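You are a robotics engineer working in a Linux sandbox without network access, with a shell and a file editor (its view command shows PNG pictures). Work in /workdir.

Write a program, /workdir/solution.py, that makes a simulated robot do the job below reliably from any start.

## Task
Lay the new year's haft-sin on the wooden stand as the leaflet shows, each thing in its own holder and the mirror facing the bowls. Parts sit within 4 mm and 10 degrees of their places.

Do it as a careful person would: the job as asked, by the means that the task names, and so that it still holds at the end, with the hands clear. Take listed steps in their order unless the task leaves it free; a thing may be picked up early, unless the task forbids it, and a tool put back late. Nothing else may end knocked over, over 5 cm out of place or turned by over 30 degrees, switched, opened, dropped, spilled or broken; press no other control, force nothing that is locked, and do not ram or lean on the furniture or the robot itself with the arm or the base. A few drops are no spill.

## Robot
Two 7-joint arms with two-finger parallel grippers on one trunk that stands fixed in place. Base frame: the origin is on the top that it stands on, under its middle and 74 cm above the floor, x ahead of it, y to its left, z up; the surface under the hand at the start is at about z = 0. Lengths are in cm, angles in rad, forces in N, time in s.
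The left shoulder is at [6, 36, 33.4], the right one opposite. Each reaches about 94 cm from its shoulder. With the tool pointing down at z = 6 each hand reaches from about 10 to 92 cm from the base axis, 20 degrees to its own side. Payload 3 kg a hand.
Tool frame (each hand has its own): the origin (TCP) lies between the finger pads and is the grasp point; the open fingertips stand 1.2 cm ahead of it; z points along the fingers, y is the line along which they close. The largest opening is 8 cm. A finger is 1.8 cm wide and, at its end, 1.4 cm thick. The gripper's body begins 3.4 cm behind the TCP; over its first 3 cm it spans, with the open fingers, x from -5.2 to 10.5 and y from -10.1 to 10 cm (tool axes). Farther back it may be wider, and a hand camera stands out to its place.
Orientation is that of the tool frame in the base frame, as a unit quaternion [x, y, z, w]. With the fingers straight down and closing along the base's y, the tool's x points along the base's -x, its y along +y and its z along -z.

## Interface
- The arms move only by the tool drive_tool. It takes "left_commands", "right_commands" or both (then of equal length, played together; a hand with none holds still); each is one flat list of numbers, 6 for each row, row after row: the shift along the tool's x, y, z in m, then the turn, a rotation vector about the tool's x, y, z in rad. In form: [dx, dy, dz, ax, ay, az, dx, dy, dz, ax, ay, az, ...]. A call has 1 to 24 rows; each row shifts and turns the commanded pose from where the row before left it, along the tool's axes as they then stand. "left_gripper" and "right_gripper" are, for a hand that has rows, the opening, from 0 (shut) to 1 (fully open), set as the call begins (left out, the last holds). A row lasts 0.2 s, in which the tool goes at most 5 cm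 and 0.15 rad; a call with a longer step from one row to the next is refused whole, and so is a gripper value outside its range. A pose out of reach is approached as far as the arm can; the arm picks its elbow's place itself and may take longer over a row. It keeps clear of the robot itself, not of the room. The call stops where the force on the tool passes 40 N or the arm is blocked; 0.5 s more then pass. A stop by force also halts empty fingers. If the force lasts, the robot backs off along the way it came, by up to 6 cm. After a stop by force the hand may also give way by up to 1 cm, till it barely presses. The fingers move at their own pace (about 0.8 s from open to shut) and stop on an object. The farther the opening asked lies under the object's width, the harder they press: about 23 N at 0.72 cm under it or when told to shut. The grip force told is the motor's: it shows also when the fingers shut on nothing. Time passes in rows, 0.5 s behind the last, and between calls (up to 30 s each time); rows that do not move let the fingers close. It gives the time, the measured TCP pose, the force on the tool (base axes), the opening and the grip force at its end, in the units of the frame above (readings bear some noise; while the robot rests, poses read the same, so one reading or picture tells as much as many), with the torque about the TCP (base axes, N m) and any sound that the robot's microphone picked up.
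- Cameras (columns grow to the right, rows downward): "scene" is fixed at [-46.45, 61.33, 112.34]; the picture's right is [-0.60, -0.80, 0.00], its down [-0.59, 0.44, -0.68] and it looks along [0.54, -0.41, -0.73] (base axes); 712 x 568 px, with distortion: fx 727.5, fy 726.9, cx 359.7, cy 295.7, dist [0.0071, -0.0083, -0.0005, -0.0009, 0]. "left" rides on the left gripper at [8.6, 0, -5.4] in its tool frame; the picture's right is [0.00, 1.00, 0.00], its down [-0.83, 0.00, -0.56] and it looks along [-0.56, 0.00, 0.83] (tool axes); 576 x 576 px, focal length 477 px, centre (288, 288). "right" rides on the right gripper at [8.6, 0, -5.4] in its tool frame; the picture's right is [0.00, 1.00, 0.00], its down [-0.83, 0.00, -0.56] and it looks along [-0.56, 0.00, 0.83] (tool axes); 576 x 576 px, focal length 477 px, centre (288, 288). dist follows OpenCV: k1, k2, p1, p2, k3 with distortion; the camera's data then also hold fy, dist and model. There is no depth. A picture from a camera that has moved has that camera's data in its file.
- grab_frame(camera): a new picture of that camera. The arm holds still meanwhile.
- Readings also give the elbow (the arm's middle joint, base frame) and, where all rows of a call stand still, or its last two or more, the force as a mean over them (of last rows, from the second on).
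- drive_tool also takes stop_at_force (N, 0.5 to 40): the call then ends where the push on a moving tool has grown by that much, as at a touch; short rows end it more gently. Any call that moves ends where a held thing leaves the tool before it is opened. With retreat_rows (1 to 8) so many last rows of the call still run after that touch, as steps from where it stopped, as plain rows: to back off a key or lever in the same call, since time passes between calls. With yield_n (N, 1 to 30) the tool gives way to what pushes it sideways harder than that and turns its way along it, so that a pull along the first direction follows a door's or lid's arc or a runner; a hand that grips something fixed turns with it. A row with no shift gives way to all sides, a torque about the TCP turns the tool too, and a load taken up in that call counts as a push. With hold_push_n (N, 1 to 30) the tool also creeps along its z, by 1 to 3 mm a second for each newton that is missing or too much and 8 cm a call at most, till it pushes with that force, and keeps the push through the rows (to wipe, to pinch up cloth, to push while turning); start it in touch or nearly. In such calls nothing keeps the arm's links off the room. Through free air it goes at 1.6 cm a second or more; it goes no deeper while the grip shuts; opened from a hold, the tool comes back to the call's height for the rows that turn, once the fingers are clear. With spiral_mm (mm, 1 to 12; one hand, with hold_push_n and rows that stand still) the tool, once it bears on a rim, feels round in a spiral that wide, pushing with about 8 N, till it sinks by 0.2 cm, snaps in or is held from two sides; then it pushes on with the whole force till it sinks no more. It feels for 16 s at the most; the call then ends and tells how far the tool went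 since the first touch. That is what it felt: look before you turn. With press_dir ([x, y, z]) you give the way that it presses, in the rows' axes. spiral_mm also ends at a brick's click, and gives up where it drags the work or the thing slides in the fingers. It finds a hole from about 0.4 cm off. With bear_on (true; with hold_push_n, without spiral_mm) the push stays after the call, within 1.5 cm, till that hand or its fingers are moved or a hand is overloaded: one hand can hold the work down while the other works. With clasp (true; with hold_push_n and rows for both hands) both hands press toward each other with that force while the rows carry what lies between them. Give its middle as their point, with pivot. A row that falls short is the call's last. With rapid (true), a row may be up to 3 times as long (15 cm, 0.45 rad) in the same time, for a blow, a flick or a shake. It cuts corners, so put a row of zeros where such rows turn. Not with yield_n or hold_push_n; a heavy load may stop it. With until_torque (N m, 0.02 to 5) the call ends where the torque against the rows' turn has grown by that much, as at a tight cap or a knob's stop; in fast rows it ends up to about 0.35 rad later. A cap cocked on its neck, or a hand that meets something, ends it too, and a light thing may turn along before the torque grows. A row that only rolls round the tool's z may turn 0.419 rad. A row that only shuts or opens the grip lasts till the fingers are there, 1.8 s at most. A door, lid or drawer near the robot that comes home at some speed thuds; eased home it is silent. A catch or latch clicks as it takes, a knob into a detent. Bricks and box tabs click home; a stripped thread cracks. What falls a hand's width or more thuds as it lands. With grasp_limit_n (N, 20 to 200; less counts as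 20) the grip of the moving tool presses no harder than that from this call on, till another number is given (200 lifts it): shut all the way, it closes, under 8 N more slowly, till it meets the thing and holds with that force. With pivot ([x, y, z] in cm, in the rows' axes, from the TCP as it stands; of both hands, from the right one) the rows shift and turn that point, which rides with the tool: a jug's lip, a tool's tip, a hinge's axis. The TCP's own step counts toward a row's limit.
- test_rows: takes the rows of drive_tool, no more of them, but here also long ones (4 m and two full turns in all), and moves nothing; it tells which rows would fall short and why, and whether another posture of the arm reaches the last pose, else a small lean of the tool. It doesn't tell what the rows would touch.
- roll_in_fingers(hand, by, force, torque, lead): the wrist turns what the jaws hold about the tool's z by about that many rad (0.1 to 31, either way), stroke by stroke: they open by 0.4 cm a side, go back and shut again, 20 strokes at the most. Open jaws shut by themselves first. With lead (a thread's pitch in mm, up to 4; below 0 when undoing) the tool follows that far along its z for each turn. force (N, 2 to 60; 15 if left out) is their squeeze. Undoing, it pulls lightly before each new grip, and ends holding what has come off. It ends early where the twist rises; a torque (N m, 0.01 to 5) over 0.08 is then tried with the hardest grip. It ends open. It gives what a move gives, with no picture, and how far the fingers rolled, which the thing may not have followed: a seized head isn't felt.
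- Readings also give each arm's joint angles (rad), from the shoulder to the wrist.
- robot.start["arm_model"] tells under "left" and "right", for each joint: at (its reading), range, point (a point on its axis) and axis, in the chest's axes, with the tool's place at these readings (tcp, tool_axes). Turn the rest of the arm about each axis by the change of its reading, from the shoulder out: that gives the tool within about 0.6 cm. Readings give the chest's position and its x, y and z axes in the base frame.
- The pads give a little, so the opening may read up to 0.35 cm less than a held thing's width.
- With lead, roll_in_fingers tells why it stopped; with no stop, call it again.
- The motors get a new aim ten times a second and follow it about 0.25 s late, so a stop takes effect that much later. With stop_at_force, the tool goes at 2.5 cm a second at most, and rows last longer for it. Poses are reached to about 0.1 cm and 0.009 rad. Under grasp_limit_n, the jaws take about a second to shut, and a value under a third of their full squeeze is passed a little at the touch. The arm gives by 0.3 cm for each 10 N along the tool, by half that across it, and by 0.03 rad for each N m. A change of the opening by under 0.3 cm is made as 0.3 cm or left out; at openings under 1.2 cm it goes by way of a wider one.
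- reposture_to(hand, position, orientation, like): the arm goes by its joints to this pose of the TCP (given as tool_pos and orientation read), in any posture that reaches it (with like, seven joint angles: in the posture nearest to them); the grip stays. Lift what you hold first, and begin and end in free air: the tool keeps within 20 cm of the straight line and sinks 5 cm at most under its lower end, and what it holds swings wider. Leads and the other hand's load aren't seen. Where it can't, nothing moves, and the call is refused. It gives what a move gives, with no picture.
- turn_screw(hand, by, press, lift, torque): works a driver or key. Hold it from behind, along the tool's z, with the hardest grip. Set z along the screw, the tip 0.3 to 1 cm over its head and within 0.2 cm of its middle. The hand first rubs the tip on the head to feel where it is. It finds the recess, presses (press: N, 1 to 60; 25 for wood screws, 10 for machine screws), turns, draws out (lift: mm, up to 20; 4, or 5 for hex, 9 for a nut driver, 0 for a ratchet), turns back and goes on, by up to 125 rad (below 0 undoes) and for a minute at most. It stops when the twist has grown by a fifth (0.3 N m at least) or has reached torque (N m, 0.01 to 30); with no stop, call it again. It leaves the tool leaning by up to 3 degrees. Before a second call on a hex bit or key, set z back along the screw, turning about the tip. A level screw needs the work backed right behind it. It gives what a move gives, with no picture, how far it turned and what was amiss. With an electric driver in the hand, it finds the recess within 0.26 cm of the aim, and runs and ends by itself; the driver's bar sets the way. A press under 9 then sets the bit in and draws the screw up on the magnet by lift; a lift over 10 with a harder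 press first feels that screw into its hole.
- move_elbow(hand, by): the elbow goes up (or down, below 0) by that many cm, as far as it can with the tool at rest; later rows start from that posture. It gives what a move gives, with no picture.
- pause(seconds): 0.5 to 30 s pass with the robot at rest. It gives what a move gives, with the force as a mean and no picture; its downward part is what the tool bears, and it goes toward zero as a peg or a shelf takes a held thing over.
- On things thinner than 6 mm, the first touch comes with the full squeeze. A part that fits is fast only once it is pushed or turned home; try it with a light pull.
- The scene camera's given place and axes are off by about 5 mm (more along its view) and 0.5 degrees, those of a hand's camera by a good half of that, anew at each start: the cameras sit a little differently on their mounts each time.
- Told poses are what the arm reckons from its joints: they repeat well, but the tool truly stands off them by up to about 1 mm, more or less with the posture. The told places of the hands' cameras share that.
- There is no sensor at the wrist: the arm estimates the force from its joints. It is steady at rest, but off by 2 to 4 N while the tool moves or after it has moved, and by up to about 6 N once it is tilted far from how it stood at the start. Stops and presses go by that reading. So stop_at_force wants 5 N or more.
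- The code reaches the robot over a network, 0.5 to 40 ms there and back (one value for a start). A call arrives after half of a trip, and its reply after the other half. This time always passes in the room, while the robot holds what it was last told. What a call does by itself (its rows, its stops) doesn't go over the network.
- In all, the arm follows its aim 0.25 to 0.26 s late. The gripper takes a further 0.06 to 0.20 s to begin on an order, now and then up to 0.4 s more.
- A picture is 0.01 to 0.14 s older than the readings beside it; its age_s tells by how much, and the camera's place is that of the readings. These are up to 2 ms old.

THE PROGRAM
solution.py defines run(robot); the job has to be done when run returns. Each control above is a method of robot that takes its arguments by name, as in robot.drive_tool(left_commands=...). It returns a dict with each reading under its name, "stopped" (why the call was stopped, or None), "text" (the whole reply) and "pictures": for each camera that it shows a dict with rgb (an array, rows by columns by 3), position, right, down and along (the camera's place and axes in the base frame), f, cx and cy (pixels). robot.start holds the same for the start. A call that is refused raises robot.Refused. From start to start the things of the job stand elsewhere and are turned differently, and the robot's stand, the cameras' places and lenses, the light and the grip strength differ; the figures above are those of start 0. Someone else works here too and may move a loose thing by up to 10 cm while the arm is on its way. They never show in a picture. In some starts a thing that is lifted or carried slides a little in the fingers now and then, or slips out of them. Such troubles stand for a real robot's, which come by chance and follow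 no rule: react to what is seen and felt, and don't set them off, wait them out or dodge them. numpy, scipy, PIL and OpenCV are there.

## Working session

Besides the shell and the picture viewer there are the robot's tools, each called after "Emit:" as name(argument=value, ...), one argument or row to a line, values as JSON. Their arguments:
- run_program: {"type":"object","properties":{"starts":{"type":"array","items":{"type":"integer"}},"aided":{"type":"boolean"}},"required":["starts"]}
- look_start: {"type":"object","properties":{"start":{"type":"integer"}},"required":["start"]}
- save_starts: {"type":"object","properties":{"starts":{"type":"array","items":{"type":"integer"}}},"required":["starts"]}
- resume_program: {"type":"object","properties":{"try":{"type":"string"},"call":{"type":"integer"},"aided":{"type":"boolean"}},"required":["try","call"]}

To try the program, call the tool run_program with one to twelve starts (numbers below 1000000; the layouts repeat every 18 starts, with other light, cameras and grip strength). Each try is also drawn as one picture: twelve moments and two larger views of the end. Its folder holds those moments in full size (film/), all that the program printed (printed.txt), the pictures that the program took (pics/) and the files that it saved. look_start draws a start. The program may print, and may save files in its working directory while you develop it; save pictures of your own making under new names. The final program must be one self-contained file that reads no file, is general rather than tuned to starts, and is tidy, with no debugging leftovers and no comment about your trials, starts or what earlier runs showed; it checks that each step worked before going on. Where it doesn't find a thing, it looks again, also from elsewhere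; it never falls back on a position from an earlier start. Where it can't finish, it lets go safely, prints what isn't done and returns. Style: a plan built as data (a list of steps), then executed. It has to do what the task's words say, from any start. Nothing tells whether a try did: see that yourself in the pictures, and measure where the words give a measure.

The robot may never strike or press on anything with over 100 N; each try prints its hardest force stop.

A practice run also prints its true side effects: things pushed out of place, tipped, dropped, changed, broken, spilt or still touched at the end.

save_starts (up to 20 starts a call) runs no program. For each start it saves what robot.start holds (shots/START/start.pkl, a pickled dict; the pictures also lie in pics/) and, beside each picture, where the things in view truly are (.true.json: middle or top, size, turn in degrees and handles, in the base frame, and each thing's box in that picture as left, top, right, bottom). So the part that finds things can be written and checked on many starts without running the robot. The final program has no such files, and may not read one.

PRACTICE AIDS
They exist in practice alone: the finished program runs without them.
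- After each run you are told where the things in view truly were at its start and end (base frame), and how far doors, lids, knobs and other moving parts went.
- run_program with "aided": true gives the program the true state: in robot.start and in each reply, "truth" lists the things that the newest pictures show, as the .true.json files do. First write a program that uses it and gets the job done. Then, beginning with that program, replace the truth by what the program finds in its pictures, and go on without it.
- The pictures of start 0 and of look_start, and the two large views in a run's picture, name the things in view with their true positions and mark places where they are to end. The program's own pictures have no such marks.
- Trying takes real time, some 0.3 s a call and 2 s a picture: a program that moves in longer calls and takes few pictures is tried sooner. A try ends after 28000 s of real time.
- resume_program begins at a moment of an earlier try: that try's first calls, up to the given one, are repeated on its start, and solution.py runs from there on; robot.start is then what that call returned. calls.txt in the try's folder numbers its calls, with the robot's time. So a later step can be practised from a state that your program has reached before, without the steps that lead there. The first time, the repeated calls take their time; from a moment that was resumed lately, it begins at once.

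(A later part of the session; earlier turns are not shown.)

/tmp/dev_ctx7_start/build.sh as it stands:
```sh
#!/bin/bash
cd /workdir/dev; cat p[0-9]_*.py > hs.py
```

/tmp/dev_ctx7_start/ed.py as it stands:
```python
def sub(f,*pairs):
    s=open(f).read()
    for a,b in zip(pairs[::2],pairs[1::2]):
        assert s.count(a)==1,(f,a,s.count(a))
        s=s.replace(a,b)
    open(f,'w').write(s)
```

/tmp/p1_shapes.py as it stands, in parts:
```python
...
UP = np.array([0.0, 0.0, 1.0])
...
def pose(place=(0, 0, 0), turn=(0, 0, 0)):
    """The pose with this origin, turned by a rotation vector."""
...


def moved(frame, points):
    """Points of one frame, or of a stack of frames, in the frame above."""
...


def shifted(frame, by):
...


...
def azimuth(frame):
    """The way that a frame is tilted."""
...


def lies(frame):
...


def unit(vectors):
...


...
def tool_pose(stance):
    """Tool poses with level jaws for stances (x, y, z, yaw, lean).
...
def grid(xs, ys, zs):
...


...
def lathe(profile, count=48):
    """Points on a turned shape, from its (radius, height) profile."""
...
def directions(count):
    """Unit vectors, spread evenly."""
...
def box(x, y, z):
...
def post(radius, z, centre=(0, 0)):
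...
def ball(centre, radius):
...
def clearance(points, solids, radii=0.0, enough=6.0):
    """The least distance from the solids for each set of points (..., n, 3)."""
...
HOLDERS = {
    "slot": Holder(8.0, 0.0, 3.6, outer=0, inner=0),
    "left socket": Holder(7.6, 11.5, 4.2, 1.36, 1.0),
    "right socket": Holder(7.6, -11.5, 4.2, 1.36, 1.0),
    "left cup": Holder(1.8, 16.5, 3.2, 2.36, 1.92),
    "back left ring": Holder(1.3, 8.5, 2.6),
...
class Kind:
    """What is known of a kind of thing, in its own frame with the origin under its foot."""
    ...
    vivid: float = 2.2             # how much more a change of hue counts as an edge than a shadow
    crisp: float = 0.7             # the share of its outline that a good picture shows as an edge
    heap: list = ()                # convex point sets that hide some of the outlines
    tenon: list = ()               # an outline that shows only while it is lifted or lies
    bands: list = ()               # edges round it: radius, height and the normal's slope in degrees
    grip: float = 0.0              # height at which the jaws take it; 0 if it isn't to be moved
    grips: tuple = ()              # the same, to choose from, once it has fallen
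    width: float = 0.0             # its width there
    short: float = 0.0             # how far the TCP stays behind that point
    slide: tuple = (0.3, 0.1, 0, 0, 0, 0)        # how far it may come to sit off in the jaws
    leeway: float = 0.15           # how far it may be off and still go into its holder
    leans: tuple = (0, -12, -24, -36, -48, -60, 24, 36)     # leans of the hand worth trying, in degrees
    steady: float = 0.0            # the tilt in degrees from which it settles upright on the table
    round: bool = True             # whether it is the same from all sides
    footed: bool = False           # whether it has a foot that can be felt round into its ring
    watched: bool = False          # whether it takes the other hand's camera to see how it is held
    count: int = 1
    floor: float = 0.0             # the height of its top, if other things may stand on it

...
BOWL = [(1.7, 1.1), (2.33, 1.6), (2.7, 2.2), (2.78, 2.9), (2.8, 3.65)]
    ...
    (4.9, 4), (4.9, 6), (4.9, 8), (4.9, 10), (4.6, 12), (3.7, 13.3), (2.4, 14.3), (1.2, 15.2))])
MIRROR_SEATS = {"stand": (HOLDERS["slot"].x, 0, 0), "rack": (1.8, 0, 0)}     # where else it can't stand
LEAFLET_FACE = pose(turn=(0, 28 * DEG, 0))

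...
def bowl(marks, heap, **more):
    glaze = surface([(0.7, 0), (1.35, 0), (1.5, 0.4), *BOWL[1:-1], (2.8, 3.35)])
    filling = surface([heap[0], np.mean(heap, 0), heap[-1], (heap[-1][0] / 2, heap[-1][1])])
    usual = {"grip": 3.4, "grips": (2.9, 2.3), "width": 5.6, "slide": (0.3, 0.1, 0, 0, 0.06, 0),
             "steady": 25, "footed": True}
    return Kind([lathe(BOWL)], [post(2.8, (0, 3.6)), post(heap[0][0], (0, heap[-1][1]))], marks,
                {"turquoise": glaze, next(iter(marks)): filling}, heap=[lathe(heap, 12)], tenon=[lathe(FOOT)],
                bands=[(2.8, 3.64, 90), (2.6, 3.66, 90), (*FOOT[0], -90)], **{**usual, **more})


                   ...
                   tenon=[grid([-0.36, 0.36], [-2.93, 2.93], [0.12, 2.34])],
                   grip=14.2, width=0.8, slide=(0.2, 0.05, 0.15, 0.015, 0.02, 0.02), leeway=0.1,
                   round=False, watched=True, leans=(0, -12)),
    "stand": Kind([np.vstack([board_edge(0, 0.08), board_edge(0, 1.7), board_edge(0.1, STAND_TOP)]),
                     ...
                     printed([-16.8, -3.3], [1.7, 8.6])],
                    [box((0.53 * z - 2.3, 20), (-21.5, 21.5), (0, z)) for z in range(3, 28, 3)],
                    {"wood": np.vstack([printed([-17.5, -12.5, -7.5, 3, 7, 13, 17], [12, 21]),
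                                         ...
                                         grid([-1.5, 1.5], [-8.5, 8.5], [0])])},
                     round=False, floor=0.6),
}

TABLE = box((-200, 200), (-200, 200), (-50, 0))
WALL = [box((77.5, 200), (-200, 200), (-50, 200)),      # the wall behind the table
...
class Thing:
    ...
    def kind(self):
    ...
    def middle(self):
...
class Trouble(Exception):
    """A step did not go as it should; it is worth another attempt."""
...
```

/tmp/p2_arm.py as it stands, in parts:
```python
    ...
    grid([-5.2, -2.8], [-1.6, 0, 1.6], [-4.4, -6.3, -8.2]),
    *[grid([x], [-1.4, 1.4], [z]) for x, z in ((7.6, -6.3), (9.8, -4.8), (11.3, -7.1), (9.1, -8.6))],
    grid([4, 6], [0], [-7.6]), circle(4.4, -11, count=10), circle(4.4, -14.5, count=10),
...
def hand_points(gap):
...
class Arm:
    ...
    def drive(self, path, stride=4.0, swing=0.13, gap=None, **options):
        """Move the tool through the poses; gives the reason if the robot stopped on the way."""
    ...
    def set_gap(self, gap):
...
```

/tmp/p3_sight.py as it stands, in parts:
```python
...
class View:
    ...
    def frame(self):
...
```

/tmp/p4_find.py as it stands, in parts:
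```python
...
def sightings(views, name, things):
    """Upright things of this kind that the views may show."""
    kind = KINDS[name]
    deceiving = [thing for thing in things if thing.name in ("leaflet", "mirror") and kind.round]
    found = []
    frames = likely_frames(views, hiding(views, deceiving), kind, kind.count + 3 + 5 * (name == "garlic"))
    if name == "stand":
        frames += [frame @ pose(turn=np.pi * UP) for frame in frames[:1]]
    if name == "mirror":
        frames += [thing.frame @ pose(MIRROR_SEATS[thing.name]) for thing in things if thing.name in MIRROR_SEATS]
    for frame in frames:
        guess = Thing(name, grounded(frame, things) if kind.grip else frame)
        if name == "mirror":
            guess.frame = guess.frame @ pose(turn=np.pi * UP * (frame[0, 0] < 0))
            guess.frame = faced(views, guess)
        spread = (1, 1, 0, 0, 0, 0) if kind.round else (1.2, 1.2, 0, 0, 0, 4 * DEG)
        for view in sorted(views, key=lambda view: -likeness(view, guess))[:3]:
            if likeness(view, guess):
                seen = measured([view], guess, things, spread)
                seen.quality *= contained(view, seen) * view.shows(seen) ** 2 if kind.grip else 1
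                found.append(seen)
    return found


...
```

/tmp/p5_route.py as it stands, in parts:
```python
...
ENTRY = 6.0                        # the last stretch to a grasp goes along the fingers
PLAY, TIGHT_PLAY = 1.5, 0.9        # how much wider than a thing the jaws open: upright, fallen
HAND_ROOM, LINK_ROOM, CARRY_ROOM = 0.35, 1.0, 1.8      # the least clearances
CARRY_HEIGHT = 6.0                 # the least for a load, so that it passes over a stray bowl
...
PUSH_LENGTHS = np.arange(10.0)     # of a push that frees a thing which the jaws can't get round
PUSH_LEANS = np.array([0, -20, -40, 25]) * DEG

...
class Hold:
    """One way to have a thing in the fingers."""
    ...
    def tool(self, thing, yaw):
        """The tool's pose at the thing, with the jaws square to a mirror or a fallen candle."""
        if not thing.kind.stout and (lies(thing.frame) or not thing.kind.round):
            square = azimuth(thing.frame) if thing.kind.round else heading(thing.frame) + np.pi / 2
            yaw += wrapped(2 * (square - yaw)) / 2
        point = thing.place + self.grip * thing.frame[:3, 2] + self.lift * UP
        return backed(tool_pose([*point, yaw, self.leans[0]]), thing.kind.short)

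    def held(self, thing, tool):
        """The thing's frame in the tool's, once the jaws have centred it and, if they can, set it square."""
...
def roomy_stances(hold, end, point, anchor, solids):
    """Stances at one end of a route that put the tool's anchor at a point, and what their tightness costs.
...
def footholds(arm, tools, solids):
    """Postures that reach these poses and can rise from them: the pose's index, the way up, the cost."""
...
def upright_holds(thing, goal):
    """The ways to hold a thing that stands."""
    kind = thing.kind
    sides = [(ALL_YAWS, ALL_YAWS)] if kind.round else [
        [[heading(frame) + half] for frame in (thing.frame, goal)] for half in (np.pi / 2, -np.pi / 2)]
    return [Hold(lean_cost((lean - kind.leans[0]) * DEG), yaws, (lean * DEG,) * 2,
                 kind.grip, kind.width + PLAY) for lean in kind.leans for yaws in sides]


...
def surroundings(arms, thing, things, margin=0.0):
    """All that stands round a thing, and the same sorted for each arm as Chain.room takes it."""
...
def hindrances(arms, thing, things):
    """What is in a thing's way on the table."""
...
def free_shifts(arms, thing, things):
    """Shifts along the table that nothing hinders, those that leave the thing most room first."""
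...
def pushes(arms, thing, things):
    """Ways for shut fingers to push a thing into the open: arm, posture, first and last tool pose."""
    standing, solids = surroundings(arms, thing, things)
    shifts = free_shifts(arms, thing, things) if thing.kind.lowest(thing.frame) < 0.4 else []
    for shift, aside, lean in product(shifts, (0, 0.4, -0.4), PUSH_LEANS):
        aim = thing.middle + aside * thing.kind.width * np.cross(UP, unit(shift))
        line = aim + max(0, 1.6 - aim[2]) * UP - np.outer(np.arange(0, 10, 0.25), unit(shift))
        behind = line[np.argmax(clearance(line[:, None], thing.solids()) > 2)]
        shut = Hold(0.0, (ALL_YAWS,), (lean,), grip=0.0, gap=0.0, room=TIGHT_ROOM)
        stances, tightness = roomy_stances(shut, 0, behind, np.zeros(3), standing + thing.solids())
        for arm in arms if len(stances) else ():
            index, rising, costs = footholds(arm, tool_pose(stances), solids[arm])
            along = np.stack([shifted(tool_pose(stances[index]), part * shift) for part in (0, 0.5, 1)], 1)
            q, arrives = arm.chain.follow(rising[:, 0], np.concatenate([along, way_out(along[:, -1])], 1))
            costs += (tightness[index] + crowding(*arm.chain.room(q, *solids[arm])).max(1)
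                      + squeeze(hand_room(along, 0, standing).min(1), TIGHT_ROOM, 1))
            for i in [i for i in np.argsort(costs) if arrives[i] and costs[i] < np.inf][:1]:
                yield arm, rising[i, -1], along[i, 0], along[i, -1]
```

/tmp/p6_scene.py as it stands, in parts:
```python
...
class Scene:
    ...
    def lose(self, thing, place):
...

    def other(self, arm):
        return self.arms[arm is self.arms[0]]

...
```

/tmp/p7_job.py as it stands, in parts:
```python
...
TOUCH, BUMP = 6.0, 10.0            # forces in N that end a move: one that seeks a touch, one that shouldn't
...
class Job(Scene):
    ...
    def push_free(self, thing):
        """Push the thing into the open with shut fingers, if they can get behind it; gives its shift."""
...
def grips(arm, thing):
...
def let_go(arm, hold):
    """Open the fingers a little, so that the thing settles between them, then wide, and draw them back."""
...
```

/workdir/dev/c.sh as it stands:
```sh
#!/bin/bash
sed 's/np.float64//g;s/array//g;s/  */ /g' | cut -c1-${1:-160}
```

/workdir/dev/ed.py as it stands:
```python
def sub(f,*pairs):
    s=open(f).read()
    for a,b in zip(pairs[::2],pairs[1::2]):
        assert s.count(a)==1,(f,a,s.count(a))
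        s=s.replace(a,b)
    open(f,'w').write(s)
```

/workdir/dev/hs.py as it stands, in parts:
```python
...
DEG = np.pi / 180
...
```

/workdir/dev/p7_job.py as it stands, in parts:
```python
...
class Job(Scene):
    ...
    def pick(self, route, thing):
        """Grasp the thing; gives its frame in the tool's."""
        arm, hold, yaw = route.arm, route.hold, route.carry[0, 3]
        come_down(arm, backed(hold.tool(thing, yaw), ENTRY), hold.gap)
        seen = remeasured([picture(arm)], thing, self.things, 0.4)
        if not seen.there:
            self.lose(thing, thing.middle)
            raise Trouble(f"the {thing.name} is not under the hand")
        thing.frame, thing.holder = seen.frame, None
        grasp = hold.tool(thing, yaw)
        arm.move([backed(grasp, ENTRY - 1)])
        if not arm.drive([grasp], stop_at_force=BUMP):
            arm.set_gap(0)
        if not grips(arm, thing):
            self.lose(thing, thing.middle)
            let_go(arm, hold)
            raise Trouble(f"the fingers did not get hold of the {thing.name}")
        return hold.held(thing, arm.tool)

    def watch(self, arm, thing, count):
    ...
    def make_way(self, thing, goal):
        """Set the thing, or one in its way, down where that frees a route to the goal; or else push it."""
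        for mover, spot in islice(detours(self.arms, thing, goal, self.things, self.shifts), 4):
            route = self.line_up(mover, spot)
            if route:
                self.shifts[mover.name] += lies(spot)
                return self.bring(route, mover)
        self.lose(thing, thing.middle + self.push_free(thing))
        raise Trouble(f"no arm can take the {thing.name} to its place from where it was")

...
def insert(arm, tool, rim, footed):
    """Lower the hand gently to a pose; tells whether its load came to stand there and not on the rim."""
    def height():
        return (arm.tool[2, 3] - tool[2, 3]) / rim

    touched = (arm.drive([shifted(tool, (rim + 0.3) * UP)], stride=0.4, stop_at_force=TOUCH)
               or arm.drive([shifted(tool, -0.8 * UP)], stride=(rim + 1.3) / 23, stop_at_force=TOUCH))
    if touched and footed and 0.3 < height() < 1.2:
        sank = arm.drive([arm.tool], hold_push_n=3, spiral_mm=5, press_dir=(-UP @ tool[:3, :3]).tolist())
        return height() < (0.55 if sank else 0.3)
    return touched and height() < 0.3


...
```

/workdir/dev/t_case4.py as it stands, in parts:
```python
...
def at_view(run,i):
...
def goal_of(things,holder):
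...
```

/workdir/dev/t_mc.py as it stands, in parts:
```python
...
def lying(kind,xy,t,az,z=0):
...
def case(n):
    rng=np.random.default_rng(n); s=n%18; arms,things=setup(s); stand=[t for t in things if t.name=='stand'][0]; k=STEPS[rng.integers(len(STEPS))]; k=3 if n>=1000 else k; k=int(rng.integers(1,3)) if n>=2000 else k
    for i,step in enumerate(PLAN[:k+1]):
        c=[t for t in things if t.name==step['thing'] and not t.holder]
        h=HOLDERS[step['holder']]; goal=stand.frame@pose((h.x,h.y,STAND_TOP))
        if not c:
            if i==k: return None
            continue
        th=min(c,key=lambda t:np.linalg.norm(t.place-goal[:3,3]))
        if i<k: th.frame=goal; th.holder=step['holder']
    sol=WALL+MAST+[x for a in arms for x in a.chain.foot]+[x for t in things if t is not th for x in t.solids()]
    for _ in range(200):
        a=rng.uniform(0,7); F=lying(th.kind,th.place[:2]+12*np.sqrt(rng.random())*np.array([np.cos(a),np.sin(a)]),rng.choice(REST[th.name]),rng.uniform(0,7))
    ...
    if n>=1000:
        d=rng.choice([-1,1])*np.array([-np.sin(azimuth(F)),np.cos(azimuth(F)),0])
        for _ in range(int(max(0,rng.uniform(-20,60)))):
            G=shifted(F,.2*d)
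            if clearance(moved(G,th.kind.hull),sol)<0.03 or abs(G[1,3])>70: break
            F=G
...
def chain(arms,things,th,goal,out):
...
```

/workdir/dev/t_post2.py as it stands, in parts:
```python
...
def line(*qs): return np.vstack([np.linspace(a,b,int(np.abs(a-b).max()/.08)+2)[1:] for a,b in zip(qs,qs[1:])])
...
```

```bash
cd /workdir/dev; export OMP_NUM_THREADS=1 OPENBLAS_NUM_THREADS=1; python3 - <<'EOF'
from ed import sub
sub('p1_shapes.py',
'''MIRROR_SEATS = {"stand": (HOLDERS["slot"].x, 0, 0), "rack": (1.8, 0, 0)}     # where else it can't stand
''','''MIRROR_SEATS = {"stand": (HOLDERS["slot"].x, 0, 0), "rack": (1.8, 0, 0)}     # the slots that hold it up
''',
'''[box((0.53 * z - 2.3, 20), (-21.5, 21.5), (0, z)) for z in range(3, 28, 3)]''',
'''[box((0.53 * z - 0.2, 20), (-21.5, 21.5), (0, z + 2)) for z in range(0, 26, 2)]''',
'''    return Kind([lathe(BOWL)], [post(2.8, (0, 3.6)), post(heap[0][0], (0, heap[-1][1]))], marks,''',
'''    return Kind([lathe(BOWL)], [post(2.8, (0, 3.6)), post(max(heap)[0], (0, heap[-1][1]))], marks,''',
'''    short: float = 0.0             # how far the TCP stays behind that point
''','''    short: float = 0.0             # how far the TCP stays behind that point
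    play: float = 1.5              # how much wider the jaws open round it while it stands
''',
'''grip=14.2, width=0.8, slide=(0.2, 0.05, 0.15, 0.015, 0.02, 0.02), leeway=0.1,
                   round=False''','''grip=14.2, width=0.8, play=4.5, slide=(0.2, 0.05, 0.15, 0.015, 0.02, 0.02), leeway=0.1,
                   round=False''',
'''                     round=False, floor=0.6),
}
''','''                     round=False, floor=0.6),
    "snag": Kind([directions(12)], [ball((0, 0, 0), 1.0)], {}, count=0),     # where a hand met something
}
''')
sub('p2_arm.py',
'''    *[grid([x], [-1.4, 1.4], [z]) for x, z in ((7.6, -6.3), (9.8, -4.8), (11.3, -7.1), (9.1, -8.6))],''',
'''    *[grid([x], [-1.4, 0, 1.4], [z]) for x, z in ((7.6, -6.3), (9.8, -4.8), (11.3, -7.1), (9.1, -8.6))],''')
sub('p4_find.py',
'''        frames += [thing.frame @ pose(MIRROR_SEATS[thing.name]) for thing in things if thing.name in MIRROR_SEATS]
''','''        frames += [base.frame @ pose(MIRROR_SEATS[base.name]) for base in things if base.name in MIRROR_SEATS]
''')
sub('p5_route.py',
'''PLAY, TIGHT_PLAY = 1.5, 0.9        # how much wider than a thing the jaws open: upright, fallen
''','''TIGHT_PLAY = 0.9                   # how much wider than a fallen thing the jaws open
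''',
'''        point = thing.place + self.grip * thing.frame[:3, 2] + self.lift * UP
''','''        point = thing.place + self.grip * (thing.frame[:3, 2] if lies(thing.frame) else UP) + self.lift * UP
''',
'''kind.grip, kind.width + PLAY) for''','''kind.grip, kind.width + kind.play) for''',
'''            along = np.stack([shifted(tool_pose(stances[index]), part * shift) for part in (0, 0.5, 1)], 1)
''','''            along = np.stack([shifted(tool_pose(stances[index]), by) for by in np.linspace(0, shift, 6)], 1)
''')
sub('p7_job.py',
'''        if not arm.drive([grasp], stop_at_force=BUMP):
            arm.set_gap(0)
        if not grips(arm, thing):
            self.lose(thing, thing.middle)
            let_go(arm, hold)
            raise Trouble(f"the fingers did not get hold of the {thing.name}")
        return hold.held(thing, arm.tool)
''','''        if arm.drive([grasp], stop_at_force=BUMP):
            self.note_snag(arm, thing)
        else:
            arm.set_gap(0)
            if grips(arm, thing):
                self.forget_snags()
                return hold.held(thing, arm.tool)
        self.lose(thing, thing.middle)
        let_go(arm, hold)
        raise Trouble(f"the fingers did not get hold of the {thing.name}")
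''',
'''        self.lose(thing, thing.middle + self.push_free(thing))
''','''        self.forget_snags()
        self.lose(thing, thing.middle + self.push_free(thing))
''',
'''    touched = (arm.drive([shifted(tool, (rim + 0.3) * UP)], stride=0.4, stop_at_force=TOUCH)
               or arm.drive([shifted(tool, -0.8 * UP)], stride=(rim + 1.3) / 23, stop_at_force=TOUCH))
''','''    touched = any(arm.drive([shifted(tool, z * UP)], stride=stride, stop_at_force=TOUCH)
                  for z, stride in ((rim + 0.3, 0.4), (-0.8, (rim + 1.3) / 23), (-1.6, 0.1)))
''')
sub('p6_scene.py',
'''    def other(self, arm):
''','''    def note_snag(self, arm, thing):
        """Mark where the hand, stopped on its way to a thing, is nearest to anything else."""
        hand = moved(arm.tool, hand_points(arm.gap))
        room = clearance(hand[:, None], hindrances(self.arms, thing, self.things))
        self.things.append(Thing("snag", pose(hand[np.argmin(room)])))

    def forget_snags(self):
        self.things = [thing for thing in self.things if thing.name != "snag"]

    def other(self, arm):
''')
EOF
./build.sh; awk 'length>110{print FILENAME": "FNR}' p*.py; grep -n "PLAY" p*.py; (python3 t_plan.py 0 1 2 3 4 5 6 7 8 > /tmp/plan_a1.txt &  python3 t_plan.py 9 10 11 12 13 14 15 16 17 > /tmp/plan_b1.txt; wait);  grep -o '^[0-9]* [0-9]*s\|\*\*[a-z ]*' /tmp/plan_?1.txt | cut -d: -f2 | tr '\n' ' '; python3 t_case4.py | ./c.sh 200; cat p3_sight.py | sed -n 1,110p
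```

```text
p5_route.py:5:TIGHT_PLAY = 0.9                   # how much wider than a fallen thing the jaws open
p5_route.py:232:            hold = Hold(cost, yaws, (lean, last), grip, width + TIGHT_PLAY, room=TIGHT_ROOM)
0 25s 1 26s **apple  2 23s 3 26s 4 22s 5 25s 6 28s 7 26s 8 31s **apple  **vinegar  9 23s 10 22s 11 26s **apple  **coins  12 16s 13 17s 14 13s 15 20s 16 22s 17 18s yellow egg [ 52.81 -13.1 1.87] 99.20203835539427 -140.79302068427262 [('stand', [33.0, 5.0]), ('leaflet', [54.0, -20.0]), ('egg rest', [43.0, -27.0]), ('candle', [41.0, -7.0])]
 holds 0 reach 0 routes 0 []
 holds 11 reach 10 routes 1 [(-9, 10), (-9, 20), (-9, 30), (3, 30), (15, 30), (159, -30), (171, -30), (183, -40), (183, -30), (195, -30)]
[ 54.25 -20.14 0. ] -4.7468191768286205 []
yellow egg [53.56 -6.08 1.91] 99.08971568141916 -165.54604805233396 [('stand', [33.0, 5.0]), ('leaflet', [54.0, -20.0]), ('egg rest', [43.0, -27.0]), ('mirror', [41.0, 5.0]), ('candle', [41.0, -7.0])]
 holds 2 reach 0 routes 0 [(182, -31), (182, -31)]
 holds 3 reach 2 routes 0 [(170, -30), (182, -30)]
[ 54.25 -20.14 0. ] -4.7468191768286205 []
# ------------------------------------------------------------------------------ measuring in pictures

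EDGE = 0.05                        # least step of the log brightness over a pixel that is an edge
OFFSET_STEP = 0.5                  # pixels between the samples across an outline
CELL, MAP_CORNER, MAP_CELLS = 0.5, (-15.0, -95.0), (210, 380)      # the map of the table
CHANCE = np.random.default_rng(0).uniform(-1, 1, (1500, 6)) * (np.arange(1500) > 0)[:, None]


class View:
    """One picture of a hand's camera."""

    def __init__(self, arm, picture):
        self.arm, self.told = arm, camera_frame(picture)
        self.tool = self.told @ np.linalg.inv(arm.camera_mount)
        self.focal, self.centre = picture["f"], np.array([picture["cx"], picture["cy"]]) - 0.5
        self.screens = np.split(moved(self.tool, finger_points(arm.gap)), 2)
        rgb = picture["rgb"].astype(np.float32)
        self.log = cv2.GaussianBlur(np.log(rgb + 20), (0, 0), 0.7)
        self.glare = rgb.min(2) > 235
        tint = np.log(cv2.GaussianBlur(rgb, (0, 0), 0.8) + 8)
        table = (np.ptp(tint, axis=2) < 0.4) & (rgb.max(2) < 250) & (rgb.min(2) > 60) & (self.mask() > 0)
        if table.mean() > 0.1:
            arm.white = np.median(tint[table][::7], axis=0)
        red, green, blue = np.moveaxis(tint - arm.white, 2, 0)
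        saturation, hue = cv2.cartToPolar(red - green, green - blue, angleInDegrees=True)
        self.brightness = (red + green + blue) / 3
        self.colours = {name: np.packbits((np.abs((hue - middle + 180) % 360 - 180) <= leeway)
                                          & (saturation >= dull) & (saturation <= vivid)
                                          & (self.brightness >= dark) & (self.brightness <= bright))
                        for name, (middle, leeway, (dull, vivid), (dark, bright)) in COLOURS.items()}
        lines = cv2.morphologyEx(self.brightness, cv2.MORPH_BLACKHAT, np.ones((7, 7))) > 0.2
        dark = (lines | (self.brightness < -0.55)).astype(np.uint8)
        self.colours["dark"] = np.packbits(cv2.dilate(dark, np.ones((3, 3))))

    @property
    def frame(self):
        return self.told @ self.arm.camera_fix

    def colour(self, name):
        """One where the picture has this colour, else zero."""
        bits = np.unpackbits(self.colours[name], count=self.glare.size)
        return bits.reshape(self.glare.shape).astype(np.float32)

    def whole(self):
        """The mask that leaves out only the picture's border."""
        return np.pad(np.ones(np.array(self.glare.shape) - 4, np.float32), 2)

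    def project(self, points, frame=None):
        frame = self.frame if frame is None else frame
        local = (points - frame[:3, 3]) @ frame[:3, :3]
        return local[..., :2] / np.maximum(local[..., 2:], 0.5) * self.focal + self.centre

    def depth(self, points):
        return (points - self.frame[:3, 3]) @ self.frame[:3, 2]

    def telling(self, colour):
        """Where the picture can tell this colour: glare looks pale, whatever lies under it."""
        return ~self.glare | (colour == "pale")

    def mask(self, shapes=()):
        """One where neither a hand nor these convex shapes are in the way, else zero."""
        mask = self.whole()
        for i, shape in enumerate([*self.screens, *shapes]):
            if self.depth(shape).max() > 1:
                hull = cv2.convexHull(self.project(shape).astype(np.int32))
                cv2.fillConvexPoly(mask, hull, 0)
                cv2.polylines(mask, [hull], True, 0, 15 if i < len(self.screens) else 3)
        return mask

    def mask_for(self, thing, things, heap=True):
        """The mask that leaves out what stands between the camera and the thing."""
        def away(other):
            return np.linalg.norm(other.place[:2] - self.frame[:2, 3]) - 0.5 * other.kind.hull[:, 2].max()
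        nearer = [other for other in things if other is not thing and not other.kind.floor
                  and (thing.kind.floor or away(other) < away(thing))]
        return self.mask([moved(other.frame, other.kind.hull) for other in nearer if other.kind.grip]
                         + [moved(thing.frame, shape) for shape in thing.kind.heap if heap])

    def shows(self, thing, things=()):
        """The share of the thing that is in the picture and not behind something."""
        mask = self.mask_for(thing, things, heap=False)
        return sample(mask, self.project(moved(thing.frame, thing.kind.hull))).mean()

    def laid_flat(self, image, z):
        """The image as it falls on the cells of the table's map, at height z."""
        lens = np.array([[self.focal, 0, self.centre[0]], [0, self.focal, self.centre[1]], [0, 0, 1]])
        cells = np.c_[(0, CELL, 0), (CELL, 0, 0), (*MAP_CORNER, z) - self.frame[:3, 3]]
        flat = cv2.warpPerspective(image, lens @ self.frame[:3, :3].T @ cells, MAP_CELLS[::-1],
                                   flags=cv2.INTER_LINEAR | cv2.WARP_INVERSE_MAP)
        return flat * float(z < self.frame[2, 3] - 2)

    def outline(self, frame, shapes, spacing=4):
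        """Points of the shapes, in their own frame, along their outlines; and the normals there."""
        points, normals = [], []
        for shape in shapes:
            pixels = self.project(moved(frame, shape))
            order = cv2.convexHull(pixels.astype(np.float32), returnPoints=False)[:, 0]
            sides = pixels[np.roll(order, -1)] - pixels[order]
            lengths = np.linalg.norm(sides, axis=1)
            ends = np.cumsum(lengths)
            at = np.linspace(0, ends[-1], int(np.clip(ends[-1] / spacing, 12, 400)), endpoint=False)
            side = np.searchsorted(ends, at, "right")
            rest = ((ends[side] - at) / lengths[side])[:, None]
            points.append(shape[order][side] * rest + shape[np.roll(order, -1)][side] * (1 - rest))
            normals.append(sides[side, ::-1] * (1, -1) / lengths[side, None])
        return np.vstack(points), np.vstack(normals)

    def facing(self, frame, points, normals):
        """How squarely a thing's surface, for one frame or a stack of them, faces the camera there."""
        eye = (self.frame[:3, 3] - frame[..., None, :3, 3]) @ frame[..., :3, :3]
```

```bash
cd /workdir/dev; export OMP_NUM_THREADS=1 OPENBLAS_NUM_THREADS=1; grep -h "^1 \|^8 \|^0 " /tmp/plan_a0.txt /tmp/plan_a1.txt | sort -s -k1,1 | cut -c1-330; python3 - <<'EOF'
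import re
for v in '01':
    T=open(f'/tmp/plan_a{v}.txt').read()+open(f'/tmp/plan_b{v}.txt').read()
    c=[int(x) for x in re.findall(r' c(\d+)',T)]; h=[int(x) for x in re.findall(r' h(\d+)',T)]
    print(len(c),sum(c)/len(c),sum(h)/len(h),sum(x>12 for x in c))
EOF
```

```text
0 23s mir l0 h20 c4 | can l0 h14 c5 | can l0 h17 c4 | whe l-58 h21 c6 | app l-48 h15 c11 | gar l0 h17 c7 | yel l0 h9 c6 | blu r-12 h15 c7 | sam l-24 h9 c8 | sum l-36 h11 c11 | vin r0 h9 c5 | ole l-12 h16 c6 | **coins [ 23.1 -37.1]
0 25s mir l0 h20 c4 | can l0 h14 c5 | can l0 h17 c4 | whe l-58 h21 c6 | app l-48 h15 c11 | gar l0 h17 c7 | yel l0 h9 c6 | blu r-12 h15 c7 | sam l24 h13 c12 | sum l-36 h11 c11 | vin r0 h9 c5 | ole l-12 h16 c6 | coi l-36 h13 c24
1 27s mir r0 h28 c5 | can r0 h14 c2 | can r0 h17 c5 | whe r-58 h10 c5 | app r-36 h15 c19 | gar r-60 h16 c10 | yel r-12 h10 c8 | blu r0 h23 c8 | sam r0 h9 c4 | sum r-24 h11 c6 | vin r-36 h9 c9 | ole l-12 h20 c6 | coi r-48 h12 c26
1 26s mir r0 h28 c5 | can r0 h14 c2 | can r0 h17 c5 | whe r-58 h10 c5 | **apple [25.4 40.1] | gar r-60 h16 c10 | yel r-12 h10 c8 | blu r0 h23 c8 | sam r0 h9 c4 | sum r-24 h11 c6 | vin r-36 h9 c8 | ole l-12 h20 c6 | coi r-48 h12 c26
8 28s mir r0 h20 c4 | can l0 h14 c2 | can r0 h15 c5 | whe l-58 h14 c5 | **apple [33.4 14.6] | gar r-48 h16 c9 | yel r-36 h9 c8 | blu r-24 h18 c8 | sam r0 h9 c7 | sum r-48 h11 c8 | vin r-24 h16 c17 | ole l-24 h11 c10 | coi r-48 h12 c14
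8 31s mir r0 h20 c4 | can l0 h14 c2 | can r0 h15 c5 | whe l-58 h14 c5 | **apple [33.4 14.6] | gar r-48 h16 c9 | yel r-36 h9 c7 | blu r-24 h18 c8 | sam r0 h9 c7 | sum r-48 h11 c8 | **vinegar [ 50.1 -37.2] | ole l-24 h11 c11 | coi r-48 h12 c14
225 6.5777777777777775 14.137777777777778 9
224 6.642857142857143 14.196428571428571 11
```

```bash
cd /workdir/dev; export OMP_NUM_THREADS=1 OPENBLAS_NUM_THREADS=1; python3 - <<'EOF'
from ed import sub
sub('t_mc.py',"k=int(rng.integers(1,3)) if n>=2000 else k","k=int(rng.integers(1,3)) if n>=2000 else k; k=int(rng.integers(6,8)) if n>=3000 else k",
"        for _ in range(int(max(0,rng.uniform(-20,60)))):","        if n>=3000: d=unit((F[:3,3]-th.place)*(1,1,0))\n        for _ in range(int(max(0,rng.uniform(-20,60)))):")
EOF
timeout 570 python3 t_mc.py 3000 3072 > /tmp/mc3.txt; grep -c ok /tmp/mc3.txt; grep "FAIL\|PUSH" /tmp/mc3.txt | ./c.sh 200
```

```text
39
```

```bash
cd /workdir/dev; export OMP_NUM_THREADS=1 OPENBLAS_NUM_THREADS=1; cat > t_case5.py <<'EOF'
from t_case4 import *
def one(a):
    i,xy,az=a
    arms,things,V=at_view('039_start115',i); del V
    th=[t for t in things if t.name=='yellow egg'][0]
    if xy: th.frame=lying(th.kind,xy,99,az*DEG)
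    out=[f'{th.middle[:2].round(1)} az{azimuth(th.frame)/DEG:.0f}']; t0=time.process_time()
    ok=chain(arms,things,th,goal_of(things,'right cup'),out); print(*out,ok,'%.0fs'%(time.process_time()-t0),flush=True)
with Pool(2) as p: p.map(one,[(113,None,0),(135,None,0),(150,None,0),(113,(53.9,-1),90),(113,(52.5,-22),100),(113,(48,-5),20)],1)
EOF
timeout 570 python3 t_case5.py | ./c.sh 250
```

```text
[ 52.8 -13.1] az-141 >[54. 12.]~(-30,-30)t99 >[ 35. -11.](-21,36)t42 >[ 35. -11.](-11,-53)t8 lay[0. 0.] True 47s
[54.3 -5.7] az180 >[ 35. -11.](-31,36)t33 lay[-11. -44.] True 14s
[53.6 -6.1] az-166 >[54. 12.]~(-30,-30)t99 >[ 35. -12.](-61,36)t12 lay[-11. 1.] True 108s
[ 52.5 -22. ] az100 >[57. 21.]~(-30,-30)t99 >[ 35. -11.](9,-56)t34 lay[-26. 7.] True 62s
[48. -5.] az20 >[ 35. -11.](4,-56)t39 >[ 35. -12.](-26,12)t8 lay[0. 0.] True 27s
[53.9 -1. ] az90 False 253s
```

```bash
cd /workdir/dev; export OMP_NUM_THREADS=1 OPENBLAS_NUM_THREADS=1; cat > t_case6.py <<'EOF'
from t_case4 import *
arms,things,V=at_view('039_start115',113); del V
th=[t for t in things if t.name=='yellow egg'][0]; th.frame=lying(th.kind,(53.9,-1),99,90*DEG)
print(th.middle,clearance(moved(th.frame,th.kind.hull),hindrances(arms,th,things)))
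standing,solids=surroundings(arms,th,things)
for shift in free_shifts(arms,th,things)[:4]:
  for lean in PUSH_LEANS:
    aim=th.middle; line = aim + max(0, 1.6 - aim[2]) * UP - np.outer(np.arange(0, 10, 0.25), unit(shift))
    behind = line[np.argmax(clearance(line[:, None], th.solids()) > 2)]
    shut = Hold(0.0, (ALL_YAWS,), (lean,), grip=0.0, gap=0.0, room=TIGHT_ROOM)
    st,ti=roomy_stances(shut, 0, behind, np.zeros(3), standing + th.solids())
    print(shift.round(1),round(lean/DEG),behind.round(1),(st[:,3]/DEG).round(),[len(footholds(a,tool_pose(st),solids[a])[0]) for a in arms] if len(st) else '')
EOF
python3 t_case6.py | ./c.sh 200
```

```text
[53.9 -1. 2.12] -0.36949043366125167
[-2.3 8.7 0. ] 0 [55.2 -5.8 2.1] [] 
[-2.3 8.7 0. ] -20 [55.2 -5.8 2.1] [] 
[-2.3 8.7 0. ] -40 [55.2 -5.8 2.1] [] 
[-2.3 8.7 0. ] 25 [55.2 -5.8 2.1] [] 
[0. 9. 0.] 0 [53.9 -6. 2.1] [] 
[0. 9. 0.] -20 [53.9 -6. 2.1] [] 
[0. 9. 0.] -40 [53.9 -6. 2.1] [] 
[0. 9. 0.] 25 [53.9 -6. 2.1] [] 
[-4.5 7.8 0. ] 0 [56.6 -5.8 2.1] [] 
[-4.5 7.8 0. ] -20 [56.6 -5.8 2.1] [] 
[-4.5 7.8 0. ] -40 [56.6 -5.8 2.1] [] 
[-4.5 7.8 0. ] 25 [56.6 -5.8 2.1] [] 
[-4.5 -7.8 0. ] 0 [56.5 3.5 2.1] [-84.] [0, 2]
[-4.5 -7.8 0. ] -20 [56.5 3.5 2.1] [-180. 80. 100. 176.] [3, 1]
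[-4.5 -7.8 0. ] -40 [56.5 3.5 2.1] [ 76. 80. 112. 120.] [4, 0]
[-4.5 -7.8 0. ] 25 [56.5 3.5 2.1] [-104. -100. -64. -60. -32.] [2, 3]
```

```bash
cd /workdir/dev; python3 - <<'EOF'
from ed import sub
sub('p5_route.py','PUSH_LEANS = np.array([0, -20, -40, 25]) * DEG','PUSH_LEANS = np.array([0, -15, -30, -45, 25]) * DEG')
EOF
./build.sh; cp wrapper.py ../solution.py; cat ../solution.py
```

```text
import sys; sys.path.insert(0,'/workdir/dev')
from tracer import run
```

Emit:
run_program(
  starts=[132,115,134,135,136,145],
  aided=true,
)

```text
start 132: the program ran to its end; ended at 777 s after 479 calls; force stops 0; side effects: none; picture: runs/040_start132/film.png
truly, at the start (base frame, cm): sumac bowl middle [23.5, -18.1, 2.3], turned 86.0 degrees; samanu bowl middle [13.6, 57.4, 2.0], turned -4.0 degrees; coin bowl middle [35.0, -38.4, 2.0], turned -109.0 degrees; oleaster bowl middle [26.9, 38.0, 2.4], turned -167.0 degrees; vinegar bowl middle [32.0, -16.4, 1.8], turned -103.0 degrees; garlic bowl middle [12.8, -12.2, 2.9], turned -100.0 degrees; wheatgrass bowl middle [32.0, 59.5, 4.4], turned 135.0 degrees; small apple middle [53.4, 27.4, 2.6], turned -4.0 degrees; brass mirror middle [41.1, 41.7, 9.1], turned -80.0 degrees; red taper candle middle [37.0, 47.6, 6.3], turned -80.0 degrees; blue wooden egg middle [11.0, 1.1, 2.7], turned 117.0 degrees; red taper candle middle [39.3, 34.8, 6.3], turned -80.0 degrees; yellow wooden egg middle [21.6, -33.8, 2.7], turned 114.0 degrees; candle holder middle [39.3, 41.4, 1.4], turned -80.0 degrees; leaflet middle [62.5, -15.0, 13.3], turned -81.0 degrees; wooden stand middle [33.2, 10.0, 2.1], turned -90.0 degrees
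truly, at the end (base frame, cm): sumac bowl middle [27.6, 26.0, 4.1], turned 46.0 degrees; samanu bowl middle [26.9, 18.0, 3.8], turned -93.0 degrees; coin bowl middle [26.5, 10.0, 3.8], turned 115.0 degrees; oleaster bowl middle [26.9, 2.1, 4.2], turned 29.0 degrees; vinegar bowl middle [27.6, -5.9, 3.6], turned -103.0 degrees; garlic bowl middle [34.5, 18.4, 4.7], turned 65.0 degrees; wheatgrass bowl middle [34.2, 10.1, 6.2], turned 16.0 degrees; small apple middle [34.5, 1.4, 4.4], turned -7.0 degrees; brass mirror middle [41.2, 9.9, 10.1], turned -90.0 degrees; red taper candle middle [40.8, -1.5, 7.3], turned -153.0 degrees; blue wooden egg middle [35.0, 26.5, 4.5], turned -176.0 degrees; red taper candle middle [40.8, 21.4, 7.3], turned -89.0 degrees; yellow wooden egg middle [35.0, -6.5, 4.5], turned 41.0 degrees

start 115: the program ran to its end; ended at 1152 s after 686 calls; force stops 0; side effects: none; picture: runs/040_start115/film.png
truly, at the start (base frame, cm): sumac bowl middle [30.3, -22.2, 2.3], turned 42.0 degrees; samanu bowl middle [5.4, 16.1, 2.0], turned -12.0 degrees; oleaster bowl middle [63.9, 37.2, 2.4], turned -26.0 degrees; vinegar bowl middle [15.1, 2.4, 1.8], turned -96.0 degrees; garlic bowl middle [34.6, -32.1, 2.9], turned -91.0 degrees; wheatgrass bowl middle [26.8, 38.9, 4.4], turned 168.0 degrees; small apple middle [18.3, 45.8, 2.6], turned -68.0 degrees; brass mirror middle [44.9, 35.9, 9.1], turned -88.0 degrees; red taper candle middle [41.7, 42.3, 6.3], turned -88.0 degrees; red taper candle middle [42.2, 29.3, 6.3], turned -88.0 degrees; yellow wooden egg middle [48.1, -18.9, 2.7], turned -83.0 degrees; leaflet middle [64.1, -20.7, 13.3], turned -94.0 degrees; candle holder middle [43.1, 35.8, 1.4], turned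 -88.0 degrees; egg rest middle [43.0, -26.5, 1.0], turned -90.0 degrees; wooden stand middle [33.2, 5.0, 2.1], turned -90.0 degrees
truly, at the end (base frame, cm): sumac bowl middle [27.5, 21.0, 4.1], turned -19.0 degrees; samanu bowl middle [26.9, 13.0, 3.8], turned 58.0 degrees; coin bowl middle [26.4, 4.9, 3.8], turned 73.0 degrees; garlic bowl middle [34.6, 13.5, 4.7], turned 69.0 degrees; wheatgrass bowl middle [34.3, 5.0, 6.2], turned 169.0 degrees; small apple middle [34.5, -3.5, 4.4], turned 109.0 degrees; brass mirror middle [41.2, 5.0, 10.1], turned -90.0 degrees; red taper candle middle [40.8, -6.5, 7.3], turned -164.0 degrees; blue wooden egg middle [35.0, 21.5, 4.5], turned -107.0 degrees; red taper candle middle [40.8, 16.5, 7.3], turned -89.0 degrees

start 134: the program ran to its end; ended at 883 s after 524 calls; force stops 0; side effects: none; picture: runs/040_start134/film.png
truly, at the start (base frame, cm): sumac bowl middle [15.5, -67.3, 2.3], turned 118.0 degrees; samanu bowl middle [24.1, 25.6, 2.0], turned -133.0 degrees; coin bowl middle [30.7, -69.8, 2.0], turned -56.0 degrees; vinegar bowl middle [50.1, -37.2, 1.8], turned 76.0 degrees; garlic bowl middle [21.5, -52.1, 2.9], turned 41.0 degrees; wheatgrass bowl middle [65.5, -6.4, 4.4], turned 50.0 degrees; small apple middle [33.4, 14.6, 2.6], turned 105.0 degrees; brass mirror middle [44.1, 14.0, 9.1], turned -87.0 degrees; red taper candle middle [40.7, 20.3, 6.3], turned -87.0 degrees; blue wooden egg middle [34.3, -45.6, 2.7], turned 36.0 degrees; red taper candle middle [41.4, 7.3, 6.3], turned -87.0 degrees; yellow wooden egg middle [50.9, -47.3, 2.7], turned -96.0 degrees; candle holder middle [42.3, 13.9, 1.4], turned -87.0 degrees; leaflet middle [65.6, -45.1, 13.3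], turned -88.0 degrees; egg rest middle [43.0, -51.5, 1.0], turned -90.0 degrees; wooden stand middle [33.2, -20.0, 2.1], turned -90.0 degrees
truly, at the end (base frame, cm): sumac bowl middle [27.5, -3.9, 4.1], turned -10.0 degrees; samanu bowl middle [26.8, -12.0, 3.8], turned -93.0 degrees; coin bowl middle [26.5, -20.0, 3.8], turned -59.0 degrees; oleaster bowl middle [26.8, -27.9, 4.2], turned -25.0 degrees; vinegar bowl middle [27.5, -35.9, 3.6], turned -25.0 degrees; garlic bowl middle [34.5, -11.6, 4.7], turned -74.0 degrees; wheatgrass bowl middle [34.3, -19.9, 6.2], turned 29.0 degrees; small apple middle [34.6, -28.4, 4.4], turned 22.0 degrees; brass mirror middle [41.2, -20.0, 10.1], turned -90.0 degrees; blue wooden egg middle [35.1, -3.6, 4.5], turned 160.0 degrees; red taper candle middle [40.8, -8.5, 7.3], turned -107.0 degrees

start 135: the program ran to its end; ended at 2226 s after 1258 calls; force stops 0; side effects: none; picture: runs/040_start135/film.png
truly, at the start (base frame, cm): sumac bowl middle [16.7, -9.6, 2.3], turned 170.0 degrees; samanu bowl middle [28.7, 41.4, 2.0], turned -35.0 degrees; coin bowl middle [32.5, -18.0, 2.0], turned -67.0 degrees; oleaster bowl middle [12.7, 16.0, 2.4], turned -20.0 degrees; vinegar bowl middle [14.5, 6.1, 1.8], turned 105.0 degrees; garlic bowl middle [50.8, 1.2, 2.9], turned 166.0 degrees; wheatgrass bowl middle [22.0, 59.3, 4.4], turned -140.0 degrees; small apple middle [37.7, 46.2, 2.6], turned 165.0 degrees; brass mirror middle [57.5, 42.4, 9.1], turned -77.0 degrees; red taper candle middle [53.1, 48.0, 6.3], turned -77.0 degrees; blue wooden egg middle [49.7, 20.5, 2.7], turned -8.0 degrees; red taper candle middle [56.0, 35.4, 6.3], turned -77.0 degrees; yellow wooden egg middle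 [2.7, -21.7, 2.7], turned -156.0 degrees; candle holder middle [55.7, 42.0, 1.4], turned -77.0 degrees; leaflet middle [62.7, -27.1, 13.3], turned -96.0 degrees; wooden stand middle [33.2, 10.0, 2.1], turned -90.0 degrees
truly, at the end (base frame, cm): sumac bowl middle [16.7, -9.6, 2.3], turned 170.0 degrees; samanu bowl middle [28.7, 41.4, 2.0], turned -35.0 degrees; coin bowl middle [32.5, -18.0, 2.0], turned -67.0 degrees; oleaster bowl middle [12.7, 16.0, 2.4], turned -20.0 degrees; vinegar bowl middle [14.5, 6.1, 1.8], turned 105.0 degrees; garlic bowl middle [34.4, 18.5, 4.7], turned -110.0 degrees; wheatgrass bowl middle [34.3, 10.0, 6.2], turned 40.0 degrees; small apple middle [34.5, 1.5, 4.4], turned 14.0 degrees; brass mirror middle [41.2, 9.9, 10.1], turned -90.0 degrees; red taper candle middle [40.8, -1.5, 7.3], turned -138.0 degrees; blue wooden egg middle [49.7, 20.5, 2.7], turned -8.0 degrees; red taper candle middle [40.8, 21.5, 7.3], turned -96.0 degrees; yellow wooden egg middle [2.7, -21.7, 2.7], turned -156.0 degrees
Stopped: the yellow egg does not come to sit in the right cup.
Not done: step 6, the yellow egg into the right cup.
Not done: step 6, the blue egg into the left cup.
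Not done: step 7, the samanu into the second front ring.
Not done: step 7, the sumac into the first front ring.
Not done: step 8, the vinegar into the fifth front ring.
Not done: step 8, the oleaster into the fourth front ring.
Not done: step 8, the coins into the third front ring.

start 136: the program ran to its end; ended at 856 s after 548 calls; force stops 0; side effects: none; picture: runs/040_start136/film.png
truly, at the start (base frame, cm): sumac bowl middle [16.6, -23.4, 2.3], turned -80.0 degrees; samanu bowl middle [21.7, 35.2, 2.0], turned 59.0 degrees; oleaster bowl middle [32.9, 43.5, 2.4], turned -33.0 degrees; vinegar bowl middle [12.9, -7.0, 1.8], turned -101.0 degrees; garlic bowl middle [31.9, -56.2, 2.9], turned 3.0 degrees; wheatgrass bowl middle [22.0, 21.1, 4.4], turned 6.0 degrees; small apple middle [35.9, 29.4, 2.6], turned 115.0 degrees; brass mirror middle [54.3, 20.9, 9.1], turned -73.0 degrees; red taper candle middle [49.6, 26.3, 6.3], turned -73.0 degrees; blue wooden egg middle [49.1, -10.2, 2.7], turned 2.0 degrees; red taper candle middle [53.4, 13.8, 6.3], turned -73.0 degrees; yellow wooden egg middle [24.7, -41.4, 2.7], turned -8.0 degrees; leaflet middle [65.5, -40.6, 13.3], turned -87.0 degrees; candle holder middle [52.6, 20.4, 1.4], turned -73.0 degrees; egg rest middle [43.0, -41.5, 1.0], turned -90.0 degrees; wooden stand middle [33.2, -10.0, 2.1], turned -90.0 degrees
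truly, at the end (base frame, cm): sumac bowl middle [27.5, 6.2, 4.1], turned -88.0 degrees; samanu bowl middle [27.0, -1.9, 3.8], turned -105.0 degrees; coin bowl middle [26.5, -9.8, 3.8], turned 51.0 degrees; oleaster bowl middle [26.9, -17.8, 4.2], turned 70.0 degrees; vinegar bowl middle [27.5, -25.9, 3.6], turned -22.0 degrees; garlic bowl middle [34.5, -1.4, 4.7], turned -153.0 degrees; wheatgrass bowl middle [34.3, -9.9, 6.2], turned 167.0 degrees; small apple middle [34.6, -18.4, 4.4], turned 91.0 degrees; brass mirror middle [41.3, -9.9, 10.1], turned -90.0 degrees; red taper candle middle [40.9, -21.4, 7.3], turned -129.0 degrees; blue wooden egg middle [35.1, 6.7, 4.5], turned 27.0 degrees; red taper candle middle [40.9, 1.6, 7.3], turned -93.0 degrees; yellow wooden egg middle [35.0, -26.3, 4.5], turned -45.0 degrees

start 145: the program ran to its end; ended at 813 s after 503 calls; force stops 0; side effects: none; picture: runs/040_start145/film.png
truly, at the start (base frame, cm): sumac bowl middle [35.7, -37.8, 2.3], turned 8.0 degrees; samanu bowl middle [12.0, 12.5, 2.0], turned 138.0 degrees; coin bowl middle [15.0, -50.7, 2.0], turned 41.0 degrees; oleaster bowl middle [54.3, -5.5, 2.4], turned 155.0 degrees; vinegar bowl middle [45.7, -57.4, 1.8], turned 76.0 degrees; garlic bowl middle [21.4, -38.4, 2.9], turned -179.0 degrees; wheatgrass bowl middle [15.4, 2.8, 4.4], turned 23.0 degrees; small apple middle [25.4, 40.1, 2.6], turned -170.0 degrees; brass mirror middle [42.6, 23.8, 9.1], turned -65.0 degrees; red taper candle middle [37.2, 28.5, 6.3], turned -65.0 degrees; blue wooden egg middle [48.7, -16.5, 2.7], turned 69.0 degrees; red taper candle middle [42.6, 16.7, 6.3], turned -65.0 degrees; yellow wooden egg middle [44.8, -44.6,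 3.3], turned -97.0 degrees; leaflet middle [65.7, -44.6, 13.3], turned -91.0 degrees; egg rest middle [45.3, -40.8, 1.0], turned -97.0 degrees; candle holder middle [40.9, 23.1, 1.4], turned -65.0 degrees
truly, at the end (base frame, cm): sumac bowl middle [27.5, 6.0, 4.1], turned 160.0 degrees; samanu bowl middle [26.9, -2.0, 3.8], turned 59.0 degrees; coin bowl middle [26.4, -10.0, 3.8], turned -123.0 degrees; oleaster bowl middle [26.9, -18.1, 4.2], turned 18.0 degrees; vinegar bowl middle [27.6, -26.1, 3.6], turned 80.0 degrees; garlic bowl middle [34.5, -1.6, 4.7], turned -3.0 degrees; wheatgrass bowl middle [34.2, -10.1, 6.2], turned 139.0 degrees; small apple middle [34.6, -18.5, 4.4], turned 45.0 degrees; brass mirror middle [41.2, -10.0, 10.1], turned -90.0 degrees; red taper candle middle [40.8, -21.5, 7.3], turned -105.0 degrees; blue wooden egg middle [35.0, 6.5, 4.5], turned 90.0 degrees; yellow wooden egg middle [35.0, -26.6, 4.5], turned -113.0 degrees
```

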